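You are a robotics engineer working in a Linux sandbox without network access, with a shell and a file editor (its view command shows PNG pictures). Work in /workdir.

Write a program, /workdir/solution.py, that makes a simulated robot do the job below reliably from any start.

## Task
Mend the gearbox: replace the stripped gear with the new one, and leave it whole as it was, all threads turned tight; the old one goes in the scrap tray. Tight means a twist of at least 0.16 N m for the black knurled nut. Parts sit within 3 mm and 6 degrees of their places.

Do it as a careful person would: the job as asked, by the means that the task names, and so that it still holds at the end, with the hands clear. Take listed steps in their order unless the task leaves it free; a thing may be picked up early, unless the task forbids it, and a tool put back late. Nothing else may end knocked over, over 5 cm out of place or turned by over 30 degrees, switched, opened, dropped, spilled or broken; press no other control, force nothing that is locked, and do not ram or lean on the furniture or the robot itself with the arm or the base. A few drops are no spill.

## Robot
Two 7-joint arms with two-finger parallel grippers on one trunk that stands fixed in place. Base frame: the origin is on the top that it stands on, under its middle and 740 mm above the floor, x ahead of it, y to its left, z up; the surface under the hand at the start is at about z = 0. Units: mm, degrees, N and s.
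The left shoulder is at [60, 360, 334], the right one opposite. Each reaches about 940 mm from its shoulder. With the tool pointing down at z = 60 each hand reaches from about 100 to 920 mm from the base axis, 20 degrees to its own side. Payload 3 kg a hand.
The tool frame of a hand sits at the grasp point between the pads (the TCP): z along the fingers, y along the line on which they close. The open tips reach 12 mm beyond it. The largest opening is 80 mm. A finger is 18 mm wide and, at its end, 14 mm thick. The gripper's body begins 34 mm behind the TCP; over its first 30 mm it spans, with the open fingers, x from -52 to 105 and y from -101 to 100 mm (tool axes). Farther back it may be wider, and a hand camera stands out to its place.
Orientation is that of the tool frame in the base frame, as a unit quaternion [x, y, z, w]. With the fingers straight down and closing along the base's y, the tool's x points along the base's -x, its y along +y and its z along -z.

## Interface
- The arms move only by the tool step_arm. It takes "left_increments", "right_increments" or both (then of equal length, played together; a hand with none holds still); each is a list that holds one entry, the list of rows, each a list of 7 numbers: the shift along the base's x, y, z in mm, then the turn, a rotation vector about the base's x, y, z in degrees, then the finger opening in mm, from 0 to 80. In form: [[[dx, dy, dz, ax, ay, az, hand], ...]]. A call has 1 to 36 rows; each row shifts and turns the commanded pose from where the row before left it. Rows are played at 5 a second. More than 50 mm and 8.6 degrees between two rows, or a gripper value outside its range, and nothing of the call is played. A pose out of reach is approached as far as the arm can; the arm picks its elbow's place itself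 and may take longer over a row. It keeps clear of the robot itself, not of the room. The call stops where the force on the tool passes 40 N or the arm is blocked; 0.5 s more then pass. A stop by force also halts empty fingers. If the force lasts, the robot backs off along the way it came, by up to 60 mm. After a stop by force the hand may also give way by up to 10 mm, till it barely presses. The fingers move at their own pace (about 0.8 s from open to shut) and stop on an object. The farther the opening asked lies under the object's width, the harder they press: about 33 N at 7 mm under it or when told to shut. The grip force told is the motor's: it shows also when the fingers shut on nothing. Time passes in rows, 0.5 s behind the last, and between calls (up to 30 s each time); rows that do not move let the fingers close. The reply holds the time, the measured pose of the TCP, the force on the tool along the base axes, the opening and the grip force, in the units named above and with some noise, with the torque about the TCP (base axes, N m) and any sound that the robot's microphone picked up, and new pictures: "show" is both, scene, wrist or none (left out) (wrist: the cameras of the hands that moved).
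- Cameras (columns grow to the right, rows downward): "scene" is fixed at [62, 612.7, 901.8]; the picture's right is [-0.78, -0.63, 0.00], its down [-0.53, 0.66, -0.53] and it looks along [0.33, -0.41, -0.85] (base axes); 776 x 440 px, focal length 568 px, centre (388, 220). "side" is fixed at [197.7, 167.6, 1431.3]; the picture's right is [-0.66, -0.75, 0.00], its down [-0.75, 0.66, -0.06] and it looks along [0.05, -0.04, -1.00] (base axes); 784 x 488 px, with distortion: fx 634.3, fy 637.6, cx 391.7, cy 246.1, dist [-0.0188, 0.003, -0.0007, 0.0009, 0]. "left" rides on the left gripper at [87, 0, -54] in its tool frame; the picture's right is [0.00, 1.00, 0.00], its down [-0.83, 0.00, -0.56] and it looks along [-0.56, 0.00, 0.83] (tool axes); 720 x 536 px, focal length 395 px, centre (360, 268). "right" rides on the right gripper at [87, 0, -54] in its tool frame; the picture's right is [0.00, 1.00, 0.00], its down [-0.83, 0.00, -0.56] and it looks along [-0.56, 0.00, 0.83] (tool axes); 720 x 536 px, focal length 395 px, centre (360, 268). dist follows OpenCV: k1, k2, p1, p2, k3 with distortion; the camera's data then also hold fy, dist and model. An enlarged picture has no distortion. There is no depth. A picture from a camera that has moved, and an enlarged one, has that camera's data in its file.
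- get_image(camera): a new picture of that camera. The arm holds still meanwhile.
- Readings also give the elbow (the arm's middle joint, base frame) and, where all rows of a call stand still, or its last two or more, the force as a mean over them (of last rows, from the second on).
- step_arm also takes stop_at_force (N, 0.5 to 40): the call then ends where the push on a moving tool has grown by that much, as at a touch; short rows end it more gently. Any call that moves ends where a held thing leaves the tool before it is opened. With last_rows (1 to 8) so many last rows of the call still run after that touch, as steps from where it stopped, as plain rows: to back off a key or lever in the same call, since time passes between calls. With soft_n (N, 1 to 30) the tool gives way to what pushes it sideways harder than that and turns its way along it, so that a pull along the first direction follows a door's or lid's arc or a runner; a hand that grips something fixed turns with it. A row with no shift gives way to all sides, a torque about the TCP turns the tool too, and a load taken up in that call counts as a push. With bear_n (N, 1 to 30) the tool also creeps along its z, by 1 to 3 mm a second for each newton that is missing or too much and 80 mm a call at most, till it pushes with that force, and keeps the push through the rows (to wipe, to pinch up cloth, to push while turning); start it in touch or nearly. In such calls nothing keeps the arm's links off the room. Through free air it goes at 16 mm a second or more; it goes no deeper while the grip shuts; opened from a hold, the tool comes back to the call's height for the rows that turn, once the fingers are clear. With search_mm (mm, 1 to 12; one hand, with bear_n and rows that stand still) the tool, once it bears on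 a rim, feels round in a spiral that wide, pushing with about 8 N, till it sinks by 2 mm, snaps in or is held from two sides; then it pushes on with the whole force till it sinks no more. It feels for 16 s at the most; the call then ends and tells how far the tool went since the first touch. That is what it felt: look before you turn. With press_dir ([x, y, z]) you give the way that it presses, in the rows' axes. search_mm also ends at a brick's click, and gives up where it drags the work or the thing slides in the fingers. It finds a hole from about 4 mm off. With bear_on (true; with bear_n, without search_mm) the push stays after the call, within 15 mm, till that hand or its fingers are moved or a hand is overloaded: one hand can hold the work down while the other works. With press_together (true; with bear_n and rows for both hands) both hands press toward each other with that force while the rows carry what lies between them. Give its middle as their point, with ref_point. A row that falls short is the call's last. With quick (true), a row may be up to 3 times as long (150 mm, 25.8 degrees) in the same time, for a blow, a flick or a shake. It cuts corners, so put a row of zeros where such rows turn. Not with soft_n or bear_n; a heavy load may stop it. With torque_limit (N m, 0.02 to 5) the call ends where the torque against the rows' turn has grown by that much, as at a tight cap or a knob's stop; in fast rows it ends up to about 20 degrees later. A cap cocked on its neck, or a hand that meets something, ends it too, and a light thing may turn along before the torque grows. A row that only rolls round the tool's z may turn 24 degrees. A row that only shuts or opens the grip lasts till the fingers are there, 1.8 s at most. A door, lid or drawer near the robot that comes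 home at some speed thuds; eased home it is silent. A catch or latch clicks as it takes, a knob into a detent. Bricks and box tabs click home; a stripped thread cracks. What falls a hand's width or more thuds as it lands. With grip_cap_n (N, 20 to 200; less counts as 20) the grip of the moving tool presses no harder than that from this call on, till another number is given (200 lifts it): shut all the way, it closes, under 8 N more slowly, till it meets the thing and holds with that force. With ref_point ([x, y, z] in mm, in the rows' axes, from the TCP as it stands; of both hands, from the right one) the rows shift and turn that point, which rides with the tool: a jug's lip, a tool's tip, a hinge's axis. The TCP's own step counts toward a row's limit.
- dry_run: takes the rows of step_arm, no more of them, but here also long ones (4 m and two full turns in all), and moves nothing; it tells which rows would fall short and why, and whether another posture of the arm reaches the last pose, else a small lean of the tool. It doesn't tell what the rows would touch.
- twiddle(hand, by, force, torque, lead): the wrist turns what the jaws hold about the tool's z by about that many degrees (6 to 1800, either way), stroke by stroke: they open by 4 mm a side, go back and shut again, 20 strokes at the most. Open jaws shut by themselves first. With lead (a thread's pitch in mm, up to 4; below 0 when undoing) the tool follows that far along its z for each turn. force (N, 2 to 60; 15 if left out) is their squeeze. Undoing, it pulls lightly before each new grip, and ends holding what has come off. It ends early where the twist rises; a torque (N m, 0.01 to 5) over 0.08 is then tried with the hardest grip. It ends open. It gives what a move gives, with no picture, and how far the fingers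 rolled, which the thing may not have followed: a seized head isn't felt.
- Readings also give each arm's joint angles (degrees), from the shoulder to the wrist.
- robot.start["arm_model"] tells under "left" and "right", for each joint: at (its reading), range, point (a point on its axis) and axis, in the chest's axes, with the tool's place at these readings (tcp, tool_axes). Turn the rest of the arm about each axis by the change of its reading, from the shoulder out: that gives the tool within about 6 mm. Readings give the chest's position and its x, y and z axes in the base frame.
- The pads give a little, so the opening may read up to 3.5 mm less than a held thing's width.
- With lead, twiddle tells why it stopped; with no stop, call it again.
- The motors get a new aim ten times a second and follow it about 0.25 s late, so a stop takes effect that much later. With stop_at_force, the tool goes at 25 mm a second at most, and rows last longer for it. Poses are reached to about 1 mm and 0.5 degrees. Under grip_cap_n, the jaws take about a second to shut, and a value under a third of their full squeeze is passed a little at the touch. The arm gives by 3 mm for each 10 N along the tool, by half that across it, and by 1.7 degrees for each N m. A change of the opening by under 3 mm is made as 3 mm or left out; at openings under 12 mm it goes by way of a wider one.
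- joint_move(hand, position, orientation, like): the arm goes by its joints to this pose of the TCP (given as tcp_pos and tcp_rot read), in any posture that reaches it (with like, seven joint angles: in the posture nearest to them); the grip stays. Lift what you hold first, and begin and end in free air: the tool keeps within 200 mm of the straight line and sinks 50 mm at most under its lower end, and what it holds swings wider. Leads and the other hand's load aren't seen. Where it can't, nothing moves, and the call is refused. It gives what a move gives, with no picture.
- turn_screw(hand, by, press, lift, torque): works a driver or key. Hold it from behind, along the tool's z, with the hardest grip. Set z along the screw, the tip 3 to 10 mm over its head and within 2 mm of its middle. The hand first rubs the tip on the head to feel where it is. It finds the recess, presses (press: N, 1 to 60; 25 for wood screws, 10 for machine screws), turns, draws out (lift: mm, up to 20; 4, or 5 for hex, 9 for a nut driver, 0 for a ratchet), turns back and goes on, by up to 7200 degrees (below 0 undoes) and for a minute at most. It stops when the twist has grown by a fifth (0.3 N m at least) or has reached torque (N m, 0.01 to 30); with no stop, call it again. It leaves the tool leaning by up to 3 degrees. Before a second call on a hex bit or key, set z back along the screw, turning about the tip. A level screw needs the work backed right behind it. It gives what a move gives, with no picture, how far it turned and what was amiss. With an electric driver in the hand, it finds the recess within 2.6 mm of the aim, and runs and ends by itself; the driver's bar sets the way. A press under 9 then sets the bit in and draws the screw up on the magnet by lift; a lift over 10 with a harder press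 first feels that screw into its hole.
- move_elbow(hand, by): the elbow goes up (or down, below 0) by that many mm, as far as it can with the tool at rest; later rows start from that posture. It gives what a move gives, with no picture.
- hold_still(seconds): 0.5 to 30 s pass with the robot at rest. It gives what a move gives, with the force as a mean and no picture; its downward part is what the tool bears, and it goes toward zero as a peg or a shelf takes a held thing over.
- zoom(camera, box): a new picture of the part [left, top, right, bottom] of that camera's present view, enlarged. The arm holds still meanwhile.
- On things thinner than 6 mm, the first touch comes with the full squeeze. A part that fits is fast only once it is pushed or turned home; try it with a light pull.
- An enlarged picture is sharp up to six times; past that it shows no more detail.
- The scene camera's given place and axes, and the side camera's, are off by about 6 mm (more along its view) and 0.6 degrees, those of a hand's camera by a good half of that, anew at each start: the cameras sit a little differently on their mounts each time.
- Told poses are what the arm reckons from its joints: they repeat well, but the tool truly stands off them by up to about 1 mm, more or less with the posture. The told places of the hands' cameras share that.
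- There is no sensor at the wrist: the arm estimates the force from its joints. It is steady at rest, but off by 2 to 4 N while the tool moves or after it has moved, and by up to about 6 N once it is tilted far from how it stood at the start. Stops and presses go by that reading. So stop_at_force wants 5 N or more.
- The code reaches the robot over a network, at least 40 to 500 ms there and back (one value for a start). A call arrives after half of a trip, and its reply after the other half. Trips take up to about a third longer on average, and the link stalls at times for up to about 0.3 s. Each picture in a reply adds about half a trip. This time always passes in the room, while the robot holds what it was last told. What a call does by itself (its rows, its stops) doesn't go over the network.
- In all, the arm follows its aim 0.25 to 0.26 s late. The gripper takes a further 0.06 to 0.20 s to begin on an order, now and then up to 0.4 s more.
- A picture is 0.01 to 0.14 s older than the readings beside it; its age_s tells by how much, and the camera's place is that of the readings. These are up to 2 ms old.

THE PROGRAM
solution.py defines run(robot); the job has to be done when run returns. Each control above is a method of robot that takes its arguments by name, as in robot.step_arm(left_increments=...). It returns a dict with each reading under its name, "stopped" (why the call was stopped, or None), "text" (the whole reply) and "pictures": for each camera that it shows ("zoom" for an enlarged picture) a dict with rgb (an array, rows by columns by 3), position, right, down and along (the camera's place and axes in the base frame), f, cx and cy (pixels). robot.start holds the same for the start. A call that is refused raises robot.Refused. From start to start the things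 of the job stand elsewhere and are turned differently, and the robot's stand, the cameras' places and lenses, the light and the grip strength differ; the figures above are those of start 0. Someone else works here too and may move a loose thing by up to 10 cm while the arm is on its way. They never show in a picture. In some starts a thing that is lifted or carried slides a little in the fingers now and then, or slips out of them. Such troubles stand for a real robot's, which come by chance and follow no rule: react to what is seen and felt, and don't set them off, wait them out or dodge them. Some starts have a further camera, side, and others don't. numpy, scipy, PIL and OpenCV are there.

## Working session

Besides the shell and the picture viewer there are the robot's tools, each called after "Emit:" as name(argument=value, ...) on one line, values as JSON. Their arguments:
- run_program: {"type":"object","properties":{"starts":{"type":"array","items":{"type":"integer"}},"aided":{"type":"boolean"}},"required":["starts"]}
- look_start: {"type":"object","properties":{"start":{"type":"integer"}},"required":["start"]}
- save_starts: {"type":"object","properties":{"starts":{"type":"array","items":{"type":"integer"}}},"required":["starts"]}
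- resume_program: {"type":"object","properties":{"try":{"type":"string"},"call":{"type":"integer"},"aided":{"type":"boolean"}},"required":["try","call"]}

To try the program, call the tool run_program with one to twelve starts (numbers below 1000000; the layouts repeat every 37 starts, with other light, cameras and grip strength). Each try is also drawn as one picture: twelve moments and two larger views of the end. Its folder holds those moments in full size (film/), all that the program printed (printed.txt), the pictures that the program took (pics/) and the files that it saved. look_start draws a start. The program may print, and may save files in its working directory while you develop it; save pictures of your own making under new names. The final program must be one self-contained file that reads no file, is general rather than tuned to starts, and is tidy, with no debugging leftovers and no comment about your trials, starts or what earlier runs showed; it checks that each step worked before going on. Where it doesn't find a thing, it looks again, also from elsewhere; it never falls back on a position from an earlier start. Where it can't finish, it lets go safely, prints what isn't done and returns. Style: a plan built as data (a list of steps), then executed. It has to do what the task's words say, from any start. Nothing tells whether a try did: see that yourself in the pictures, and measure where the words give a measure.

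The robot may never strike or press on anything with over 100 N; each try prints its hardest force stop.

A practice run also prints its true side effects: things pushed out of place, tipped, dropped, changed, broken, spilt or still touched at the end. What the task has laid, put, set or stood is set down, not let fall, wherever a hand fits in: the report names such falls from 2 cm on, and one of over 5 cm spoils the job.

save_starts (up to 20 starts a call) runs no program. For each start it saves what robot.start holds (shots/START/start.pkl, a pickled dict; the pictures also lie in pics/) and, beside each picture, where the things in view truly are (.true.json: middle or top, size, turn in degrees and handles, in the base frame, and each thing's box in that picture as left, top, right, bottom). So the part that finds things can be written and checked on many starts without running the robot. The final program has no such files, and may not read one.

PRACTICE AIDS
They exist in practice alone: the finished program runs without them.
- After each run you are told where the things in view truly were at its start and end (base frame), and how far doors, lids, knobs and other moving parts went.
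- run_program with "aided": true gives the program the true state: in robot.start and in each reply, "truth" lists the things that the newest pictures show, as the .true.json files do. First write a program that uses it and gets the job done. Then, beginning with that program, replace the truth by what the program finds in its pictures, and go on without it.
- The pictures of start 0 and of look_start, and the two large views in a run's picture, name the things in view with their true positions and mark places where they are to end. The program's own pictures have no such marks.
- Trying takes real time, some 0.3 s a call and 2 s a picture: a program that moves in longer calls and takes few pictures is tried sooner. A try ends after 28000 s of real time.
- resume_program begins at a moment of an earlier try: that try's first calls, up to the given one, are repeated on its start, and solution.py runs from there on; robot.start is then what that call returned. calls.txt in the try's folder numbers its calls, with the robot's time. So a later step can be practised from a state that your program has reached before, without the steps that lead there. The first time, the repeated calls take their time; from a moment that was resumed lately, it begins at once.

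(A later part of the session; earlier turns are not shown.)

```bash
cd /workdir && wc -l p1_vision.py p2_job.py core.py && cat solution.py && cat p1_vision.py
```

```text
   411 p1_vision.py
   815 p2_job.py
  1226 core.py
  2452 total
import sys;sys.path.insert(0,'/workdir')
from exp4 import run
"""Mends the gearbox: takes it apart, swaps the stripped gear for the new one and puts it together again.

Lengths are in mm and angles in degrees. A pose is x, y, z, yaw in the base frame.
"""
from contextlib import suppress
from dataclasses import dataclass, replace
from functools import lru_cache
from itertools import product

import cv2
import numpy as np
from scipy.optimize import least_squares
from scipy.spatial.transform import Rotation

UP = np.array([0.0, 0.0, 1.0])


# ---------------------------------------------------------------- geometry

def wrap(angle, period=360.0):
    return (angle + period / 2) % period - period / 2


def turned(points, yaw):
    c, s = np.cos(np.radians(yaw)), np.sin(np.radians(yaw))
    return np.asarray(points, float) @ np.array([[c, s, 0], [-s, c, 0], [0, 0, 1]])


def placed(points, pose):
    return turned(points, pose[3]) + pose[:3]


def compose(frame, pose):
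    return np.r_[placed(pose[:3], frame), frame[3] + pose[3]]


def relative(frame, pose):
    return np.r_[turned(pose[:3] - frame[:3], -frame[3]), pose[3] - frame[3]]


def apart(a, b):
    return np.linalg.norm(np.asarray(a)[..., :2] - np.asarray(b)[..., :2], axis=-1)


def raised(point, z):
    return np.array([point[0], point[1], z], float)


@dataclass
class Block:
    """An upright box; `middle` may hold many places at once."""
    middle: np.ndarray
    yaw: float
    half: tuple
    top: float = 0.0

    def gap(self, other):
        """The level distance between two blocks, below 0 where they overlap."""
        c, s = np.abs(turned([1, 0, 0], other.yaw - self.yaw)[:2])
        gaps = []
        for a, b in (self, other), (other, self):
            offset = np.abs(turned(b.middle - a.middle, -a.yaw))
            gaps.append(offset[..., 0] - a.half[0] - c * b.half[0] - s * b.half[1])
            gaps.append(offset[..., 1] - a.half[1] - s * b.half[0] - c * b.half[1])
        return np.max(gaps, axis=0)


@dataclass
class Outline:
    """Points on a thing's level edges, with the way in which its tone falls off there.

    Where an edge faces the camera, the one that shows lies `drop` lower.
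    """
    points: np.ndarray
    normals: np.ndarray
    drop: np.ndarray

    def __add__(self, other):
        return Outline(*(np.concatenate(pair) for pair in zip(vars(self).values(), vars(other).values())))

    def only(self, keep):
        return Outline(self.points[keep], self.normals[keep], self.drop[keep])

    def seen(self, eye, pose):
        points, normals = placed(self.points, pose), turned(self.normals, pose[3])
        facing = np.sum((eye - points) * normals, axis=1) > 0
        return points - np.outer(facing * self.drop, UP), normals


def loop(corners, z, spacing, drop=0.0, hole=False):
    corners = np.vstack([corners, corners[:1]])
    length = np.r_[0, np.cumsum(np.linalg.norm(np.diff(corners, axis=0), axis=1))]
    count = int(round(length[-1] / spacing))
    at = (np.arange(count) + 0.5) * length[-1] / count

    def walk(way):
        return np.stack([np.interp(way % length[-1], length, corners[:, k]) for k in (0, 1)], -1)

    ahead = walk(at + 0.1) - walk(at - 0.1)
    ahead /= np.linalg.norm(ahead, axis=1, keepdims=True) * (-1 if hole else 1)
    return Outline(np.c_[walk(at), np.full(count, float(z))], np.c_[ahead[:, 1], -ahead[:, 0], np.zeros(count)],
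                   np.full(count, float(drop)))


def on_circle(angles, radius):
    return np.c_[radius * np.cos(np.radians(angles)), radius * np.sin(np.radians(angles))]


def ring(radius, z, spacing=0.7, x=0.0, **options):
    return loop(on_circle(np.arange(0, 360, 3), radius) + [x, 0], z, spacing, **options)


def rectangle(half, z, spacing, rounding=0.1, **options):
    signs = [(1, 1), (-1, 1), (-1, -1), (1, -1)]
    arcs = [on_circle(90 * k + np.arange(0, 91, 10), rounding) + (np.array(half) - rounding) * sign
            for k, sign in enumerate(signs)]
    return loop(np.vstack(arcs), z, spacing, **options)


def toothed(count, flank, z, phase=0.0, **options):
    """`flank` lists one side of a tooth from tip to root as (share of the pitch, radius)."""
    tooth = [(-share, radius) for share, radius in flank[::-1]] + list(flank)
    angles, radii = np.array([((k + share) * 360 / count, r) for k in range(count) for share, r in tooth]).T
    return loop(on_circle(angles + phase, radii), z, 0.7, **options)


# ---------------------------------------------------------------- the kit

BOARD_HALF, BOARD_TOP = (370.0, 140.0), 12.0
PLATE_HALF, PLATE_TOP = (100.0, 55.0), 73.0
TRAY_HALF, TRAY_FLOOR, TRAY_TOP = (55.0, 55.0), 16.0, 37.0
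COVER_HALF, WORKS_HALF = (97.0, 23.0), (90.0, 24.0)
SHAFT_TOP, STUD_TOP, HUB_TOP, GEARBOX_TOP = 120.3, 133.0, 134.0, 140.0
THREAD_PITCH, THREAD_LENGTH = 1.0, 6.3
ON_TEETH = 8.5
MAST = Block(np.zeros(3), 0.0, (65, 65), GEARBOX_TOP)
# What may stand round the board, as gap and top: a leaflet that leans behind it, cloths and walls beside it.
BEHIND_BOARD = [(20.0, 50.0), (45.0, 80.0), (60.0, 115.0), (77.0, 180.0)]
BESIDE_BOARD = [(15.0, 50.0), (110.0, 250.0)]

RED, REDDISH, NOT_BLUE = (1.0, 0.0, 0.0), (1.0, -1.0, 0.0), (0.7, 0.0, -1.0)
GREENISH, YELLOWISH, TAN = (-0.3, 1.3, -1.0), (0.7, 0.5, -1.0), (0.5, 1.0, -0.5)

MAT = rectangle(np.subtract(BOARD_HALF, 4.5), BOARD_TOP, 4.0)
PLATE = rectangle(PLATE_HALF, PLATE_TOP, 2.0, drop=1.5)
TRAY = rectangle(TRAY_HALF, TRAY_TOP, 2.0, rounding=8.0)
WHEEL = toothed(30, [(0.12, 24.0), (0.25, 22.5), (0.36, 20.6)], 8, phase=6.0)
PINION = toothed(10, [(0.10, 9.0), (0.22, 7.5), (0.30, 5.6)], 18) + ring(2.7, 18, hole=True)
HUB = ring(8.0, 30) + ring(2.7, 30, hole=True)
COVER_HOLES = [(-83.0, 3.5), (-45.0, 3.1), (-15.0, 3.1), (15.0, 3.1), (45.0, 8.6), (83.0, 3.5)]
COVER_FACE = sum((ring(radius, 8, x=x, hole=True) for x, radius in COVER_HOLES), rectangle(COVER_HALF, 8, 2.0, 8.0))


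@dataclass(frozen=True)
class Hold:
    """How the fingers take a thing: the TCP's height over its foot, its width there, their opening before,
    and how far its middle lies ahead of them."""
    height: float
    width: float
    opening: float
    ahead: float = 0.0


@dataclass(frozen=True, eq=False)
class Shape:
    """`hold` is the one to fit a part with; the makeshifts serve to fetch it from an awkward place."""
    outline: Outline
    rough: Outline
    half: tuple
    height: float
    period: float
    hold: Hold
    makeshifts: list
    hold_period: float
    hold_phase: float = 0.0
    play: float = 4.8


STEP_GEAR = Shape(WHEEL + PINION, ring(22.5, 8, 2.0), (24.0, 24.0), 18.0, 36.0,
                  Hold(13.0, 47.0, 62.0), [Hold(21.5, 17.0, 28.0)], 12.0)
OUTPUT_GEAR = Shape(WHEEL + HUB, ring(22.5, 8, 2.0), (24.0, 24.0), 30.0, 12.0,
                    Hold(27.0, 15.5, 34.0), [Hold(24.0, 15.5, 28.0), Hold(31.0, 15.5, 28.0)], 12.0)
GEARS = STEP_GEAR, OUTPUT_GEAR
LID = Shape(COVER_FACE, COVER_FACE, COVER_HALF, 8.0, 360.0,
            Hold(12.8, 45.5, 62.0), [Hold(12.8, 45.5, 56.0, ahead) for ahead in (0, 30, -30, 55, -55, 80, -80)], 180.0)
NUT = Shape(toothed(12, [(0.08, 13.5), (0.3, 12.75), (0.49, 12.5)], 16, phase=4.0, drop=12.0) + ring(3.3, 16),
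            ring(13.0, 16, 2.0, drop=12.0), (13.5, 13.5), 16.0, 30.0,
            Hold(16.0, 26.0, 40.0), [Hold(14.0, 26.0, 36.0), Hold(19.5, 26.0, 36.0)], 30.0, hold_phase=19.0, play=1.3)


@dataclass(frozen=True, eq=False)
class Part:
    """A part, its foot's place along and up the gearbox, and the top of the pin that it goes on."""
    name: str
    shape: Shape
    mix: tuple
    seat_x: float
    seat_z: float
    pin_top: float


OLD_GEAR = Part("stripped gear", STEP_GEAR, TAN, -15.0, 85.0, SHAFT_TOP)
NEW_GEAR = Part("new gear", STEP_GEAR, RED, -15.0, 85.0, SHAFT_TOP)
GREEN_GEAR = Part("green gear", STEP_GEAR, GREENISH, 15.0, 94.0, SHAFT_TOP)
YELLOW_GEAR = Part("yellow gear", OUTPUT_GEAR, YELLOWISH, 45.0, 104.0, SHAFT_TOP)
COVER = Part("cover", LID, RED, 0.0, 116.0, HUB_TOP)
MOTOR_NUT = Part("nut at the motor's end", NUT, NOT_BLUE, -83.0, 124.0, STUD_TOP)
OUTPUT_NUT = Part("nut at the output end", NUT, NOT_BLUE, 83.0, 124.0, STUD_TOP)


# ---------------------------------------------------------------- seeing

class View:
    """A picture and its camera, whose told place is corrected by `mount` (a shift and a turn)."""

    def __init__(self, picture, mount):
        self.rgb = np.asarray(picture["rgb"], np.float32)
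        self.focal = float(picture["f"])
        self.middle = np.array([picture["cx"], picture["cy"]], float) - 0.5
        axes = np.array([picture["right"], picture["down"], picture["along"]], float)
        self.told = np.array(picture["position"], float), Rotation.from_matrix(axes).as_matrix()
        self.remount(mount)

    def remount(self, mount):
        eye, axes = self.told
        self.eye = eye + mount[:3] @ axes
        self.axes = Rotation.from_rotvec(mount[3:], degrees=True).as_matrix().T @ axes

    def project(self, points):
        q = (points - self.eye) @ self.axes.T
        return self.focal * q[..., :2] / np.maximum(q[..., 2:], 1.0) + self.middle

    def shows(self, pixels, margin=2):
        height, width = self.rgb.shape[:2]
        return np.all((pixels >= margin) & (pixels <= [width - 1 - margin, height - 1 - margin]), axis=-1)

    def tone(self, mix=None):
        """Red, green and blue, or one mix of them, on a scale that shade changes little."""
        soft = cv2.GaussianBlur(self.rgb, (0, 0), 0.7)
        return np.arcsinh((soft if mix is None else soft @ np.float32(mix)) / 40.0)

    def blueness(self):
        soft = np.log(cv2.GaussianBlur(self.rgb, (0, 0), 1.0) + 10.0)
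        return 2.5 * (soft[..., 2] - soft[..., 0])

    @staticmethod
    def sample(image, pixels):
        pixels = np.float32(pixels)
        return cv2.remap(image, pixels[..., 0], pixels[..., 1], cv2.INTER_LINEAR, borderMode=cv2.BORDER_REPLICATE)


def level_grid(centre, cells, step):
    xs, ys = (np.arange(-n, n + 1) * step for n in cells)
    return np.stack([*np.meshgrid(xs, ys), np.zeros((len(ys), len(xs)))], -1) + centre


def doubled(vectors):
    """Directions at twice their angle, so that opposite ones agree."""
    x, y = vectors[..., 0], vectors[..., 1]
    return np.stack([x * x - y * y, 2 * x * y], -1)


def edge_field(view, image, grid):
    """The edges that the picture shows on a level plane; those of a colour picture have no sign."""
    pixels = view.project(grid)
    flat = cv2.GaussianBlur(view.sample(image, pixels), (0, 0), 0.8)
    fall, soft = -np.stack(np.gradient(flat, axis=(1, 0)), -1), 0.05
    if image.ndim == 3:
        fall, soft = doubled(fall).sum(axis=2), 0.001
    return np.float32(fall * view.shows(pixels)[..., None] / (np.linalg.norm(fall, axis=-1, keepdims=True) + soft))


def search(view, image, outline, centre, span, yaws, step, allowed=None):
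    """The score and pose at which the outline lies best on the picture's edges, within `span` of `centre`."""
    half = int(np.ceil(np.hypot(*outline.points[:, :2].T).max() / step)) + 1
    cells = np.ceil(np.broadcast_to(span, 2) / step).astype(int)
    places = level_grid(centre[:3], cells, step)
    barred = 0.0 if allowed is None else 2.0 * ~allowed(places)
    fields, best = {}, (-np.inf, None)
    for yaw in yaws:
        points, normals = outline.seen(view.eye, np.r_[centre[:3], yaw])
        spots = np.rint((points - centre[:3])[:, :2] / step).astype(int) + half
        marks = (doubled(normals) if image.ndim == 3 else normals[:, :2]) / len(points)
        score = -barred
        for z in np.unique(points[:, 2]):
            if z not in fields:
                fields[z] = edge_field(view, image, level_grid(raised(centre, z), cells + half, step))
            on = points[:, 2] == z
            stamp = np.zeros((2 * half + 1, 2 * half + 1, 2), np.float32)
            np.add.at(stamp, (spots[on, 1], spots[on, 0]), marks[on])
            score = score + cv2.matchTemplate(fields[z], stamp, cv2.TM_CCORR)
        peak = np.unravel_index(np.argmax(score), score.shape)
        if score[peak] > best[0]:
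            best = float(score[peak]), np.r_[places[peak], yaw]
    return best


def match_edges(view, image, points, normals, reach):
    """For each point the steepest fall of the tone within `reach` pixels across its edge."""
    pixels = view.project(points)
    tangent = view.project(points + 0.1 * np.cross(UP, normals)) - pixels
    across = tangent[:, ::-1] * [1, -1] / (np.linalg.norm(tangent, axis=1, keepdims=True) + 1e-9)
    across *= np.sign(np.sum(across * (view.project(points + 0.1 * normals) - pixels), axis=1))[:, None]
    offsets = np.arange(-reach - 1, reach + 1.01, 0.5)
    profile = view.sample(image, pixels[:, None] + offsets[None, :, None] * across[:, None])
    fall, offsets = profile[:, :-2] - profile[:, 2:], offsets[1:-1]
    if image.ndim == 3:
        fall = np.linalg.norm(fall, axis=2)
    peak = np.argmax(fall, axis=1)
    inner = np.clip(peak, 1, len(offsets) - 2)
    a, b, c = (fall[np.arange(len(peak)), inner + k] for k in (-1, 0, 1))
    shift = offsets[inner] + 0.25 * np.clip((c - a) / np.maximum(2 * b - a - c, 1e-6), -1, 1)
    return pixels + shift[:, None] * across, across, (peak == inner) & (b > 0.03) & view.shows(pixels, reach + 1)


def fit_edges(edges_at, start, doubt, reaches):
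    """Refines `start` till edges_at(values), a list of (view, image, points, normals), suits the pictures.

    `doubt` tells how far each value may be off. Returns the values and which points lie on an edge.
    """
    start, doubt = np.array(start, float), np.array(doubt, float)
    change = np.zeros(len(start))
    for reach in reaches:
        found = [match_edges(*edges, reach) for edges in edges_at(start + change * doubt)]
        good = np.concatenate([matched for _, _, matched in found])

        def misses(trial):
            return np.concatenate([np.sum((view.project(points) - pixels) * across, axis=1) for
                                   (view, _, points, _), (pixels, across, _) in zip(edges_at(start + trial * doubt), found)])

        def cost(trial):
            miss = misses(trial)[good] / (0.25 * reach)
            return np.r_[0.25 * reach * np.sign(miss) * np.sqrt(np.log1p(miss ** 2)), trial]

        change = least_squares(cost, change, max_nfev=15).x
    return start + change * doubt, good & (np.abs(misses(change)) < 1.0)


def refine(view, image, outline, pose, doubt, reaches):
    return fit_edges(lambda trial: [(view, image, *outline.seen(view.eye, trial))], pose, doubt, reaches)


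def open_rim(view, gearbox):
    """The part of the plate's rim that the cover and the gears can't hide."""
    points = placed(PLATE.points, gearbox)
    crossing = points + (view.eye - points) * (SHAFT_TOP - PLATE_TOP) / (view.eye[2] - PLATE_TOP)
    offset = np.abs(turned(crossing - gearbox[:3], -gearbox[3]))
    return PLATE.only((offset[:, 0] > COVER_HALF[0] + 7) | (offset[:, 1] > COVER_HALF[1] + 8))


def sight_gearbox(view, near, span, swing, heights=(0.0,)):
    """The gearbox's pose within `span` and `swing` of `near`, or None. With several heights it is a rough one."""
    image = view.tone(RED)
    yaws = near[3] + np.arange(-swing, swing + 0.1, 1.0)
    _, pose = max((search(view, image, PLATE, raised(near, z), span, yaws, 1.5) for z in heights),
                  key=lambda result: result[0])
    rim = open_rim(view, pose)
    if not len(rim.points):
        return None
    rough, ends = len(heights) > 1, np.abs(rim.normals[:, 0]) > 0.5
    pose, matched = refine(view, image, rim, pose, [3, 3, 3 * rough, 2], [5, 3, 2])
    least_on_ends, least_on_sides = (8, 100) if rough else (20, 50)
    return pose if np.sum(matched & ends) >= least_on_ends and np.sum(matched & ~ends) >= least_on_sides else None


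def fit_mount(views, poses, with_hub):
    """The camera's mount and the gearbox's pose that explain several views of it."""
    corners = PLATE.points[::20]
    pixels = [view.project(placed(corners, pose)) for view, pose in zip(views, poses)]
    doubt = np.array([6, 6, 9, 1, 1, 1, 20, 20, 0, 5.0])
    start = np.r_[np.zeros(6), poses[0][:2], 0.0, poses[0][3]]

    def corner_misses(trial):
        values = start + trial * doubt
        for view in views:
            view.remount(values[:6])
        return np.r_[np.ravel([view.project(placed(corners, values[6:])) - at for view, at in zip(views, pixels)]), trial]

    start = start + least_squares(corner_misses, np.zeros(10), loss="soft_l1").x * doubt
    rims = [open_rim(view, start[6:]) for view in views]
    images = [(view.tone(RED), view.tone(YELLOWISH)) for view in views]

    def edges_at(values):
        edges = []
        for view, rim, (red, yellow) in zip(views, rims, images):
            view.remount(values[:6])
            edges.append((view, red, *rim.seen(view.eye, values[6:])))
            if with_hub:
                edges.append((view, yellow, *HUB.seen(view.eye, seat_of(YELLOW_GEAR, values[6:]))))
        return edges

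    values, matched = fit_edges(edges_at, start, doubt, [5, 3, 2, 2])
    return values[:6], values[6:], np.mean(matched)


def seat_of(part, gearbox, rise=0.0):
    return compose(gearbox, np.array([part.seat_x, 0.0, part.seat_z + rise, 0.0]))


def glimpse(view, part, centre, span, allowed=None):
    """The score and pose of what looks most like the part, by its rough outline."""
    yaws = np.arange(0, 360, 2.0) if part is COVER else [0.0]
    return search(view, view.tone(part.mix), part.shape.rough, centre, span, yaws, 2.0, allowed)


def sight(view, part, near, any_ground=False):
    """The score and exact pose of a part close to `near`: on the blue board, or against any ground."""
    shape, image = part.shape, view.tone(None if any_ground else part.mix)
    turns = np.add.outer([0, 180], np.arange(-2, 2.1, 0.5)) if part is COVER else np.arange(0, shape.period, 1.5)
    score, pose = search(view, image, shape.outline, near, 10.0 if any_ground else 5.0, near[3] + turns.ravel(), 0.7)
    return score, refine(view, image, shape.outline, pose, [1, 1, 0, 2], [2, 1.5])[0]
```

```bash
cd /workdir && sed -n 1,420p p2_job.py
```

```text
# ---------------------------------------------------------------- moving

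TRAVEL_Z, SWING_Z, LOOK_Z = 185.0, 215.0, 165.0
FINGER_TIP, FINGER_HALF, FINGER_THICK, WRIST_BACK = 12.0, 9.0, 15.0, 210.0
# The gripper's slab, camera bar and flange: from and to along the tool's x, half width, distance behind the TCP.
BODY = [(-21.0, 21.0, 102.0, 34.0), (-53.0, 108.0, 19.0, 45.0), (-45.0, 45.0, 45.0, 112.0)]
WRIST_REACH, ROLL_RANGE = (300.0, 770.0), 164.0
WRIST_FROM_OTHER_ARM, TCP_FROM_OTHER_ARM = 240.0, 195.0
# With the wrist closer than ELBOW_LEVEL the elbow stands out behind the shoulder, and a wall may be near.
ELBOW_LEVEL, ELBOW_ROOM = 390.0, 40.0
REST = {"left": (380.0, 600.0, 450.0), "right": (340.0, -350.0, 700.0)}


class Trouble(Exception):
    """A step didn't work out."""


def orientation(yaw, pitch):
    """Fingers down, the camera looking toward `yaw`; with a pitch the wrist leans that way too."""
    return Rotation.from_euler("ZY", [yaw, pitch], degrees=True) * Rotation.from_quat([0, 1, 0, 0])


def backward(yaw, pitch):
    return orientation(yaw, pitch).apply([0, 0, -1.0])


@lru_cache
def hand_shadows(pitch, opening, rise):
    """Where the hand stays under `rise` above the TCP: middles along its heading, and half sizes."""
    c, s, shadows = np.cos(np.radians(pitch)), np.sin(np.radians(pitch)), []
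    for first, last, half_width, behind in BODY + [(-FINGER_HALF, FINGER_HALF, opening / 2 + FINGER_THICK, -FINGER_TIP)]:
        side, back = np.meshgrid(np.linspace(first, last, 60), np.arange(behind, 250.0, 2.0))
        ahead = (back * s - side * c)[side * s + back * c < rise]
        if ahead.size:
            shadows.append(((ahead.min() + ahead.max()) / 2, (np.ptp(ahead) / 2, half_width)))
    return shadows


class Arm:
    """One arm: `pose` and `width` are what it reads, `pitch` and `opening` what it was told."""

    def __init__(self, robot, side):
        model = robot.start["arm_model"][side]
        self.robot, self.side = robot, side
        self.shoulder = np.array(model["point"][0], float) + robot.start["chest position"]
        self.sense = np.sign(model["axis"][0][2])
        self.mount, self.resting, self.pitch, self.opening = None, False, 0.0, 80.0
        self.refused_wrists = []
        self.read(robot.start)
        eye, axes = View(robot.start["pictures"][side], np.zeros(6)).told
        self.tcp_from_camera = axes @ (self.pose[:3] - eye)

    def read(self, reply):
        position = np.array(reply[f"{self.side}_tcp_pos"], float)
        closing = Rotation.from_quat(reply[f"{self.side}_tcp_rot"]).apply([0, 1.0, 0])
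        self.pose = np.r_[position, self.unwrapped(np.degrees(np.arctan2(-closing[0], closing[1])), position)]
        self.width = float(reply[f"{self.side}_opening"])

    def bearing(self, position):
        offset = np.asarray(position)[..., :2] - self.shoulder[:2]
        return np.degrees(np.arctan2(offset[..., 1], offset[..., 0]))

    def easiest_yaw(self, position):
        """The yaw that leaves the last joint in the middle of its range."""
        return self.bearing(position) + 45.0 * self.sense

    def unwrapped(self, yaw, position, period=360.0):
        middle = self.easiest_yaw(position)
        return middle + wrap(yaw - middle, period)

    def reaches(self, position, yaw, pitch=0.0):
        wrist = position + WRIST_BACK * backward(yaw, pitch)
        out, other = apart(wrist, self.shoulder), self.shoulder * [1, -1, 1]
        elbow_right = (ELBOW_LEVEL - out) * np.sin(np.radians(self.bearing(wrist))) * (self.side == "right")
        return ((WRIST_REACH[0] < out) & (out < WRIST_REACH[1]) & (elbow_right < ELBOW_ROOM)
                & (apart(wrist, other) > WRIST_FROM_OTHER_ARM) & (apart(position, other) > TCP_FROM_OTHER_ARM)
                & np.all([apart(wrist, place) > 15 for place in self.refused_wrists], axis=0)
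                & (np.abs(wrap(yaw - self.easiest_yaw(wrist))) < ROLL_RANGE - 18)
                & ((pitch <= 15) | (np.abs(wrap(yaw - self.bearing(position))) < 125)))

    def stretch(self, position, yaw, pitch):
        """By how much a pose that the arm reaches lies outside its comfortable range."""
        wrist, other = position + WRIST_BACK * backward(yaw, pitch), self.shoulder * [1, -1, 1]
        out = apart(wrist, self.shoulder)
        return (np.maximum(360 - out, 0) + np.maximum(out - 710, 0)
                + np.maximum(300 - apart(wrist, other), 0) + np.maximum(260 - apart(position, other), 0))

    def swing(self, position, yaw, pitch=0.0):
        """Takes the empty hand there by the joints, high above everything, into an easy posture."""
        self.rise(SWING_Z)
        position = np.array(position, float)
        wrist = position + WRIST_BACK * backward(yaw, pitch)
        bearing, yaw = self.bearing(wrist), self.unwrapped(yaw, position)
        like = [self.sense * bearing, 0.0, 0.0, 135.0, 0.0, 50.0, self.sense * (bearing - yaw)]
        try:
            reply = self.robot.joint_move(hand=self.side, position=position.tolist(), like=[float(q) for q in like],
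                                          orientation=orientation(yaw, pitch).as_quat().tolist())
        except self.robot.Refused as refusal:
            self.refused_wrists.append(wrist)
            raise Trouble(f"the {self.side} arm can't get there") from refusal
        self.read(reply)
        self.pitch, self.resting = pitch, False
        if reply["stopped"] or np.linalg.norm(self.pose[:3] - position) > 8:
            raise Trouble(f"the {self.side} arm was held up on its way")

    def rest(self):
        if not self.resting:
            self.swing(REST[self.side], 0.0)
            self.resting = True

    def rows(self, shift=(0, 0, 0), turn=0.0, step=30.0, turn_step=8.0):
        count = int(max(1, np.ceil(np.linalg.norm(shift) / step), np.ceil(abs(turn) / turn_step)))
        return [[*(np.asarray(shift, float) / count).tolist(), 0.0, 0.0, float(turn) / count, self.opening]] * count

    def play(self, rows, **limit):
        """Plays the rows and lets the arm settle. Tells whether the limit ended them."""
        rows = rows + self.rows()
        for first in range(0, len(rows), 36):
            reply = self.robot.step_arm(**{f"{self.side}_increments": [rows[first:first + 36]]}, **limit)
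            self.read(reply)
            if reply["stopped"]:
                if "stop_at_force" in limit and any(word in reply["stopped"] for word in ("asked", "limit")):
                    return True
                raise Trouble(reply["stopped"])
        return False

    def move(self, position, yaw=None, step=30.0, touch=None):
        """A straight move. With `touch` it ends at that force, and tells whether it did."""
        turn = 0.0 if yaw is None else self.unwrapped(yaw, position) - self.pose[3]
        if self.play(self.rows(position - self.pose[:3], turn, step), **{"stop_at_force": touch} if touch else {}):
            return True
        if np.linalg.norm(self.pose[:3] - position) > 10:
            raise Trouble(f"the {self.side} arm doesn't reach that far")
        return False

    def lift(self, by, **options):
        return self.move(self.pose[:3] + by * UP, **options)

    def rise(self, z):
        if self.pose[2] < z - 2:
            self.lift(z - self.pose[2])

    def grip(self, opening, squeeze=200.0):
        self.opening = float(opening)
        self.play(self.rows(), grip_cap_n=squeeze)

    def look(self):
        picture = self.robot.get_image(camera=self.side)["pictures"][self.side]
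        view = View(picture, np.zeros(6) if self.mount is None else self.mount)
        self.pose = np.r_[view.told[0] + self.tcp_from_camera @ view.told[1], self.pose[3]]
        return view


# ---------------------------------------------------------------- the job

OVERVIEWS = [((330.0, 50.0, 520.0), 0.0), ((350.0, -120.0, 470.0), 20.0), ((360.0, 160.0, 470.0), 20.0)]
# Places from which the camera is measured: turn from the heading, back, aside, height, pitch.
UPRIGHT_VIEWS = [(0, 0, 0, 300, 15), (-90, 0, 0, 230, 0), (90, 0, 0, 230, 0),
                 (0, 20, 70, 230, 0), (0, 20, -70, 230, 0), (0, 45, 0, SWING_Z, 0)]
LEANING_VIEWS = [(0, 0, 0, 270, 30), (-50, 0, 0, 250, 30), (50, 0, 0, 250, 30), (0, 0, 50, 230, 40), (0, 0, -50, 230, 40)]
# The pitches with which a part may be fetched, and how much each counts against a grasp.
PITCHES = {0.0: 0.0, 15.0: 1.5, -15.0: 1.5, 28.0: 3.0, 40.0: 4.0, -25.0: 8.0, 50.0: 10.0}
GOOD_SCORE, SLIDE, LONGEST_SLIDE = 0.3, 1.5, 12.0
# With this squeeze the pads slip round a nut at about twice the twist that it needs.
NUT_SQUEEZE, NUT_LOOSE = 28.0, 30.0
TRIES = 6
# Where a part is tried that lands on top of its pin: distances from the pin's seen place, and directions.
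FEELING = [(0.0, [0]), (1.1, [180, 0, 120, 300, 60, 240]), (2.1, range(0, 360, 36))]


@dataclass
class Grasp:
    arm: Arm
    yaw: float
    pitch: float
    hold: Hold

    def tcp(self, foot):
        """Where the TCP is when the part's foot is there; leaning fingers end as high as upright ones."""
        lean = np.radians(abs(self.pitch))
        rise = FINGER_TIP * (np.cos(lean) - 1) + FINGER_HALF * np.sin(lean)
        return foot + turned([-self.hold.ahead, 0, self.hold.height + rise], self.yaw)

    def resembles(self, other):
        alike = (self.arm, self.pitch, self.hold) == (other.arm, other.pitch, other.hold)
        return alike and abs(wrap(self.yaw - other.yaw)) < 25


class Job:
    """What is known of the scene, and the steps that the plan is made of."""

    def __init__(self, robot):
        self.left, self.right = Arm(robot, "left"), Arm(robot, "right")
        self.arm = self.worker = self.right
        self.board = self.gearbox = self.tray = None
        self.mounted = {part: 0.0 for part in (OLD_GEAR, GREEN_GEAR, YELLOW_GEAR, COVER, MOTOR_NUT, OUTPUT_NUT)}
        self.loose = {}
        self.load = self.grasp = self.held = self.held_seen = None
        self.bad_spots, self.failed_grasps = [], []

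    # -- where things are

    def board_gap(self, places):
        return Block(self.board[:3], self.board[3], BOARD_HALF).gap(Block(places, self.board[3], (0, 0)))

    def on_board(self, places, margin=0.0):
        return self.board_gap(places) < margin

    def in_tray(self, place):
        return Block(self.tray[:3], self.tray[3], TRAY_HALF).gap(Block(place[:3], 0.0, (0, 0))) < 0

    def ground(self, place):
        return TRAY_FLOOR if self.in_tray(place) else BOARD_TOP if self.on_board(place[:3]) else 0.0

    def obstacles(self, without=None):
        """All that the hand has to keep off."""
        box, tray, board = self.gearbox, self.tray, self.board
        blocks = [Block(box[:3], box[3], PLATE_HALF, PLATE_TOP),
                  Block(box[:3], box[3], COVER_HALF if COVER in self.mounted else WORKS_HALF, GEARBOX_TOP), MAST]
        blocks += [Block(placed([0, BOARD_HALF[1] + 100 + gap, 0], board), board[3], (600, 100), top)
                   for gap, top in BEHIND_BOARD]
        blocks += [Block(placed([end * (BOARD_HALF[0] + 100 + gap), 0, 0], board), board[3], (100, 300), top)
                   for (gap, top), end in product(BESIDE_BOARD, (-1, 1))]
        blocks += [Block(tray[:3] + turned([TRAY_HALF[0] - 3, 0, 0], tray[3] + turn), tray[3] + turn,
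                         (3, TRAY_HALF[1]), TRAY_TOP) for turn in (0, 90, 180, 270)]
        return blocks + [Block(pose[:3], pose[3], part.shape.half, pose[2] + part.shape.height)
                         for part, pose in self.loose.items() if part is not without]

    def clearance(self, part, foot, grasp):
        """How far the hand keeps from everything else when it holds the part with its foot there."""
        tcp, least = grasp.tcp(foot), np.inf
        for block in self.obstacles(part):
            for ahead, half in hand_shadows(grasp.pitch, grasp.hold.opening, block.top + 3 - np.max(tcp[..., 2])):
                least = np.minimum(least, block.gap(Block(tcp + turned([ahead, 0, 0], grasp.yaw), grasp.yaw, half)))
        return least

    def stud_reach(self, arm):
        return min(apart(seat_of(nut, self.gearbox), arm.shoulder) for nut in (MOTOR_NUT, OUTPUT_NUT))

    def heading(self):
        """The worker's yaw at the gearbox: along it, the fingers closing across."""
        return self.worker.unwrapped(self.gearbox[3], self.gearbox, 180.0)

    def other(self, arm):
        return self.left if arm is self.right else self.right

    def use(self, arm):
        self.other(arm).rest()
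        self.arm = arm
        if arm.mount is None:
            self.measure_camera(arm)
        return arm

    def survey(self):
        """Finds the board, the gearbox, the tray and the new gear from high above."""
        self.left.rest()
        for position, yaw in OVERVIEWS:
            self.right.swing(position, yaw, 15.0)
            if self.read_overview(self.right.look()):
                self.worker = max(self.left, self.right, key=self.stud_reach)
                return
        raise Trouble("the kit isn't all in sight")

    def read_overview(self, view):
        below = raised(OVERVIEWS[0][0], 0.0)
        score, self.board = search(view, view.blueness(), MAT, below, (120, 240), np.arange(-111, -68, 1.5), 4.0)
        if score < 0.2:
            return False
        span = BOARD_HALF[1] + 60, BOARD_HALF[0] + 40
        score, box = search(view, view.tone(RED), PLATE, self.board, span, np.arange(0, 180, 2.0), 2.5, self.on_board)
        if score < 0.45:
            return False
        yellow = view.tone(YELLOWISH)
        self.gearbox = max((box + [0, 0, 0, turn] for turn in (0, 180)), key=lambda pose: np.mean(
            view.sample(yellow, view.project(placed(HUB.points * [0.7, 0.7, 1], seat_of(YELLOW_GEAR, pose)))[None])))
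        self.tray = self.sight_tray(view, self.board, span)
        if self.tray is None:
            return False
        score, self.loose[NEW_GEAR] = glimpse(view, NEW_GEAR, raised(self.board, BOARD_TOP), span, self.open_ground(NEW_GEAR, view))
        return score > 0.5

    @staticmethod
    def sight_tray(view, near, span):
        score, pose = search(view, view.tone(REDDISH), TRAY, raised(near, 0.0), span, np.arange(0, 90, 2.0), 2.0)
        return pose if score > 0.5 else None

    def open_ground(self, part, view, tried=()):
        """Tells at which places the part could lie in view without being one of the other things."""
        taken = [pose for other, pose in self.loose.items() if other is not part] + list(tried)

        def allowed(places):
            free = [self.on_board(places, 15.0)] + [apart(places, pose) > 18 for pose in taken]
            for z, half in (PLATE_TOP, PLATE_HALF), (STUD_TOP, COVER_HALF):
                crossing = places + (view.eye - places) * (z - BOARD_TOP - part.shape.height) / (view.eye[2] - BOARD_TOP)
                free.append(Block(self.gearbox[:3], self.gearbox[3], half).gap(Block(crossing, 0.0, (0, 0))) > 0)
            return np.all(free, axis=0)

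        return allowed

    def measure_camera(self, arm):
        """Finds how the hand's camera really sits, from views of the gearbox with the hand turned and shifted."""
        upright = arm is self.worker
        views, poses = [], []
        for turn, back, aside, z, pitch in UPRIGHT_VIEWS if upright else LEANING_VIEWS:
            easiest = arm.easiest_yaw(self.gearbox)
            yaw = (self.heading() if upright else arm.bearing(self.gearbox)) + turn
            yaw = np.clip(yaw, easiest - ROLL_RANGE + 12, easiest + ROLL_RANGE - 12)
            try:
                arm.swing(self.gearbox[:3] + turned([-back, aside, z], yaw), yaw, pitch)
            except Trouble:
                continue
            view, heights = arm.look(), np.arange(-12, 13, 4.0)
            pose = sight_gearbox(view, self.gearbox, 18, 3, heights)
            if pose is None:
                pose = sight_gearbox(view, self.gearbox, 130, 45, heights[1::2])
                if pose is None:
                    continue
                views, poses = [], []
            self.gearbox = pose * [1, 1, 0, 1]
            views.append(view)
            poses.append(pose)
        if len(views) < 4:
            raise Trouble("too few views of the gearbox")
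        mount, gearbox, share = fit_mount(views, poses, YELLOW_GEAR in self.mounted)
        if share < 0.6:
            raise Trouble("the views of the gearbox don't agree")
        arm.mount, self.gearbox = mount, gearbox

    def go_over(self, position, yaw, pitch=0.0):
        """Brings the hand there from above: by the joints when it is empty, else in a straight line."""
        arm = self.arm
        if self.load is None and (arm.pitch != pitch or apart(arm.pose, position) > 30 or abs(wrap(yaw - arm.pose[3])) > 30):
            arm.swing(raised(position, max(position[2], SWING_Z)), yaw, pitch)
        arm.rise(min(position[2], TRAVEL_Z))
        if np.linalg.norm(arm.pose[:3] - position) > 2 or abs(wrap(yaw - arm.pose[3])) > 1:
            arm.move(position, yaw)

    def look_at_gearbox(self):
        """Measures the gearbox from just above it and returns that view."""
        if self.load is None:
            if self.stud_reach(self.worker) < WRIST_REACH[0]:
                self.worker = max(self.left, self.right, key=self.stud_reach)
            self.use(self.worker)
        close = 45, SWING_Z if self.load is COVER else TRAVEL_Z
        for back, z in close, close, (20, 300), close, (70, 240), close:
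            self.go_over(self.gearbox[:3] + turned([-back, 0, z], self.heading()), self.heading())
            view = self.arm.look()
            pose = sight_gearbox(view, self.gearbox, 8, 3)
            pose = sight_gearbox(view, self.gearbox, 130, 45) if pose is None else pose
            if pose is not None:
                moved, self.gearbox = relative(self.gearbox, pose), pose
                if (back, z) == close and apart(moved, np.zeros(2)) < 12 and abs(moved[3]) < 8:
                    return view
        raise Trouble("the gearbox isn't in sight")

    # -- taking and leaving parts

    def seat_twist(self, part, pose, yaw):
        """How far off its heading the worker will be turned at the gearbox if it takes the part with that yaw."""
        return wrap(yaw - pose[3] - part.shape.hold_phase - self.heading() + self.gearbox[3], part.shape.period)

    def choose_grasp(self, part, near=None):
        """The best way to take a loose part: upright by the worker if that has room, and much like `near`."""
        pose, shape, best = self.loose[part], part.shape, (np.inf, None)
        ways = [(0.0, shape.hold)] + list(product(PITCHES, shape.makeshifts))
        yaws = pose[3] + shape.hold_phase + np.arange(0, 360, shape.hold_period)
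        for arm, (pitch, hold), yaw in product((self.worker, self.other(self.worker)), ways, yaws):
            grasp = Grasp(arm, arm.unwrapped(yaw, pose), pitch, hold)
            tcp = grasp.tcp(pose[:3])
            cost = 16 * (arm is not self.worker or hold is not shape.hold) + 2 * (arm is not self.worker)
            cost += PITCHES[pitch] + abs(hold.ahead) / 10 + abs(self.seat_twist(part, pose, yaw)) / 8
            cost += abs(wrap(yaw - arm.bearing(pose)) if pitch > 15 else grasp.yaw - arm.easiest_yaw(pose)) / 30
            cost += 10 * sum(map(grasp.resembles, self.failed_grasps)) - 4 * bool(near and grasp.resembles(near))
            if cost < best[0] and arm.reaches(tcp, yaw, pitch):
                room = self.clearance(part, pose[:3], grasp)
                cost += 5 * max(5 - room, 0) + 0.4 * max(15 - room, 0) + arm.stretch(tcp, yaw, pitch) / 12
                if room > -2 and cost < best[0]:
                    best = cost, grasp
        return best[1]

    def find(self, part):
        """Hovers over a loose part and measures it. Returns the grasp that the hand is set for."""
        tried = []
        for _ in range(10):
            grasp, near = self.choose_grasp(part), self.loose[part]
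            if grasp is None:
                tried.append(near)
                self.loose[part] = self.scan(part, tried)
                continue
            arm, hover = self.use(grasp.arm), near[:3] + turned([grasp.pitch - 30, 0, 0], grasp.yaw)
            if part is not COVER or not arm.reaches(hover, grasp.yaw, grasp.pitch):
                hover = grasp.tcp(near[:3])
            arm.opening = 80.0
            try:
                self.go_over(raised(hover, LOOK_Z), grasp.yaw, grasp.pitch)
            except Trouble:
                self.failed_grasps.append(grasp)
                continue
            view = arm.look()
            _, rough = glimpse(view, part, raised(near, self.ground(near)), 14)
            score, pose = sight(view, part, rough)
            if score > GOOD_SCORE:
                self.loose[part] = pose
                final = self.choose_grasp(part, grasp)
                if final and (final.arm, final.pitch) == (arm, grasp.pitch):
                    return final
                continue
            tried.append(near)
            score, pose = sight(view, part, glimpse(view, part, near, 130, self.open_ground(part, view))[1])
            self.loose[part] = pose if score > GOOD_SCORE else self.scan(part, tried)
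        raise Trouble(f"the {part.name} isn't where a hand gets at it")

    def scan(self, part, tried):
        """The likeliest place of a lost part, as seen from high above."""
        arm, best = self.use(self.right), []
        for position, yaw in OVERVIEWS:
            arm.swing(position, yaw, 15.0)
            view = arm.look()
```

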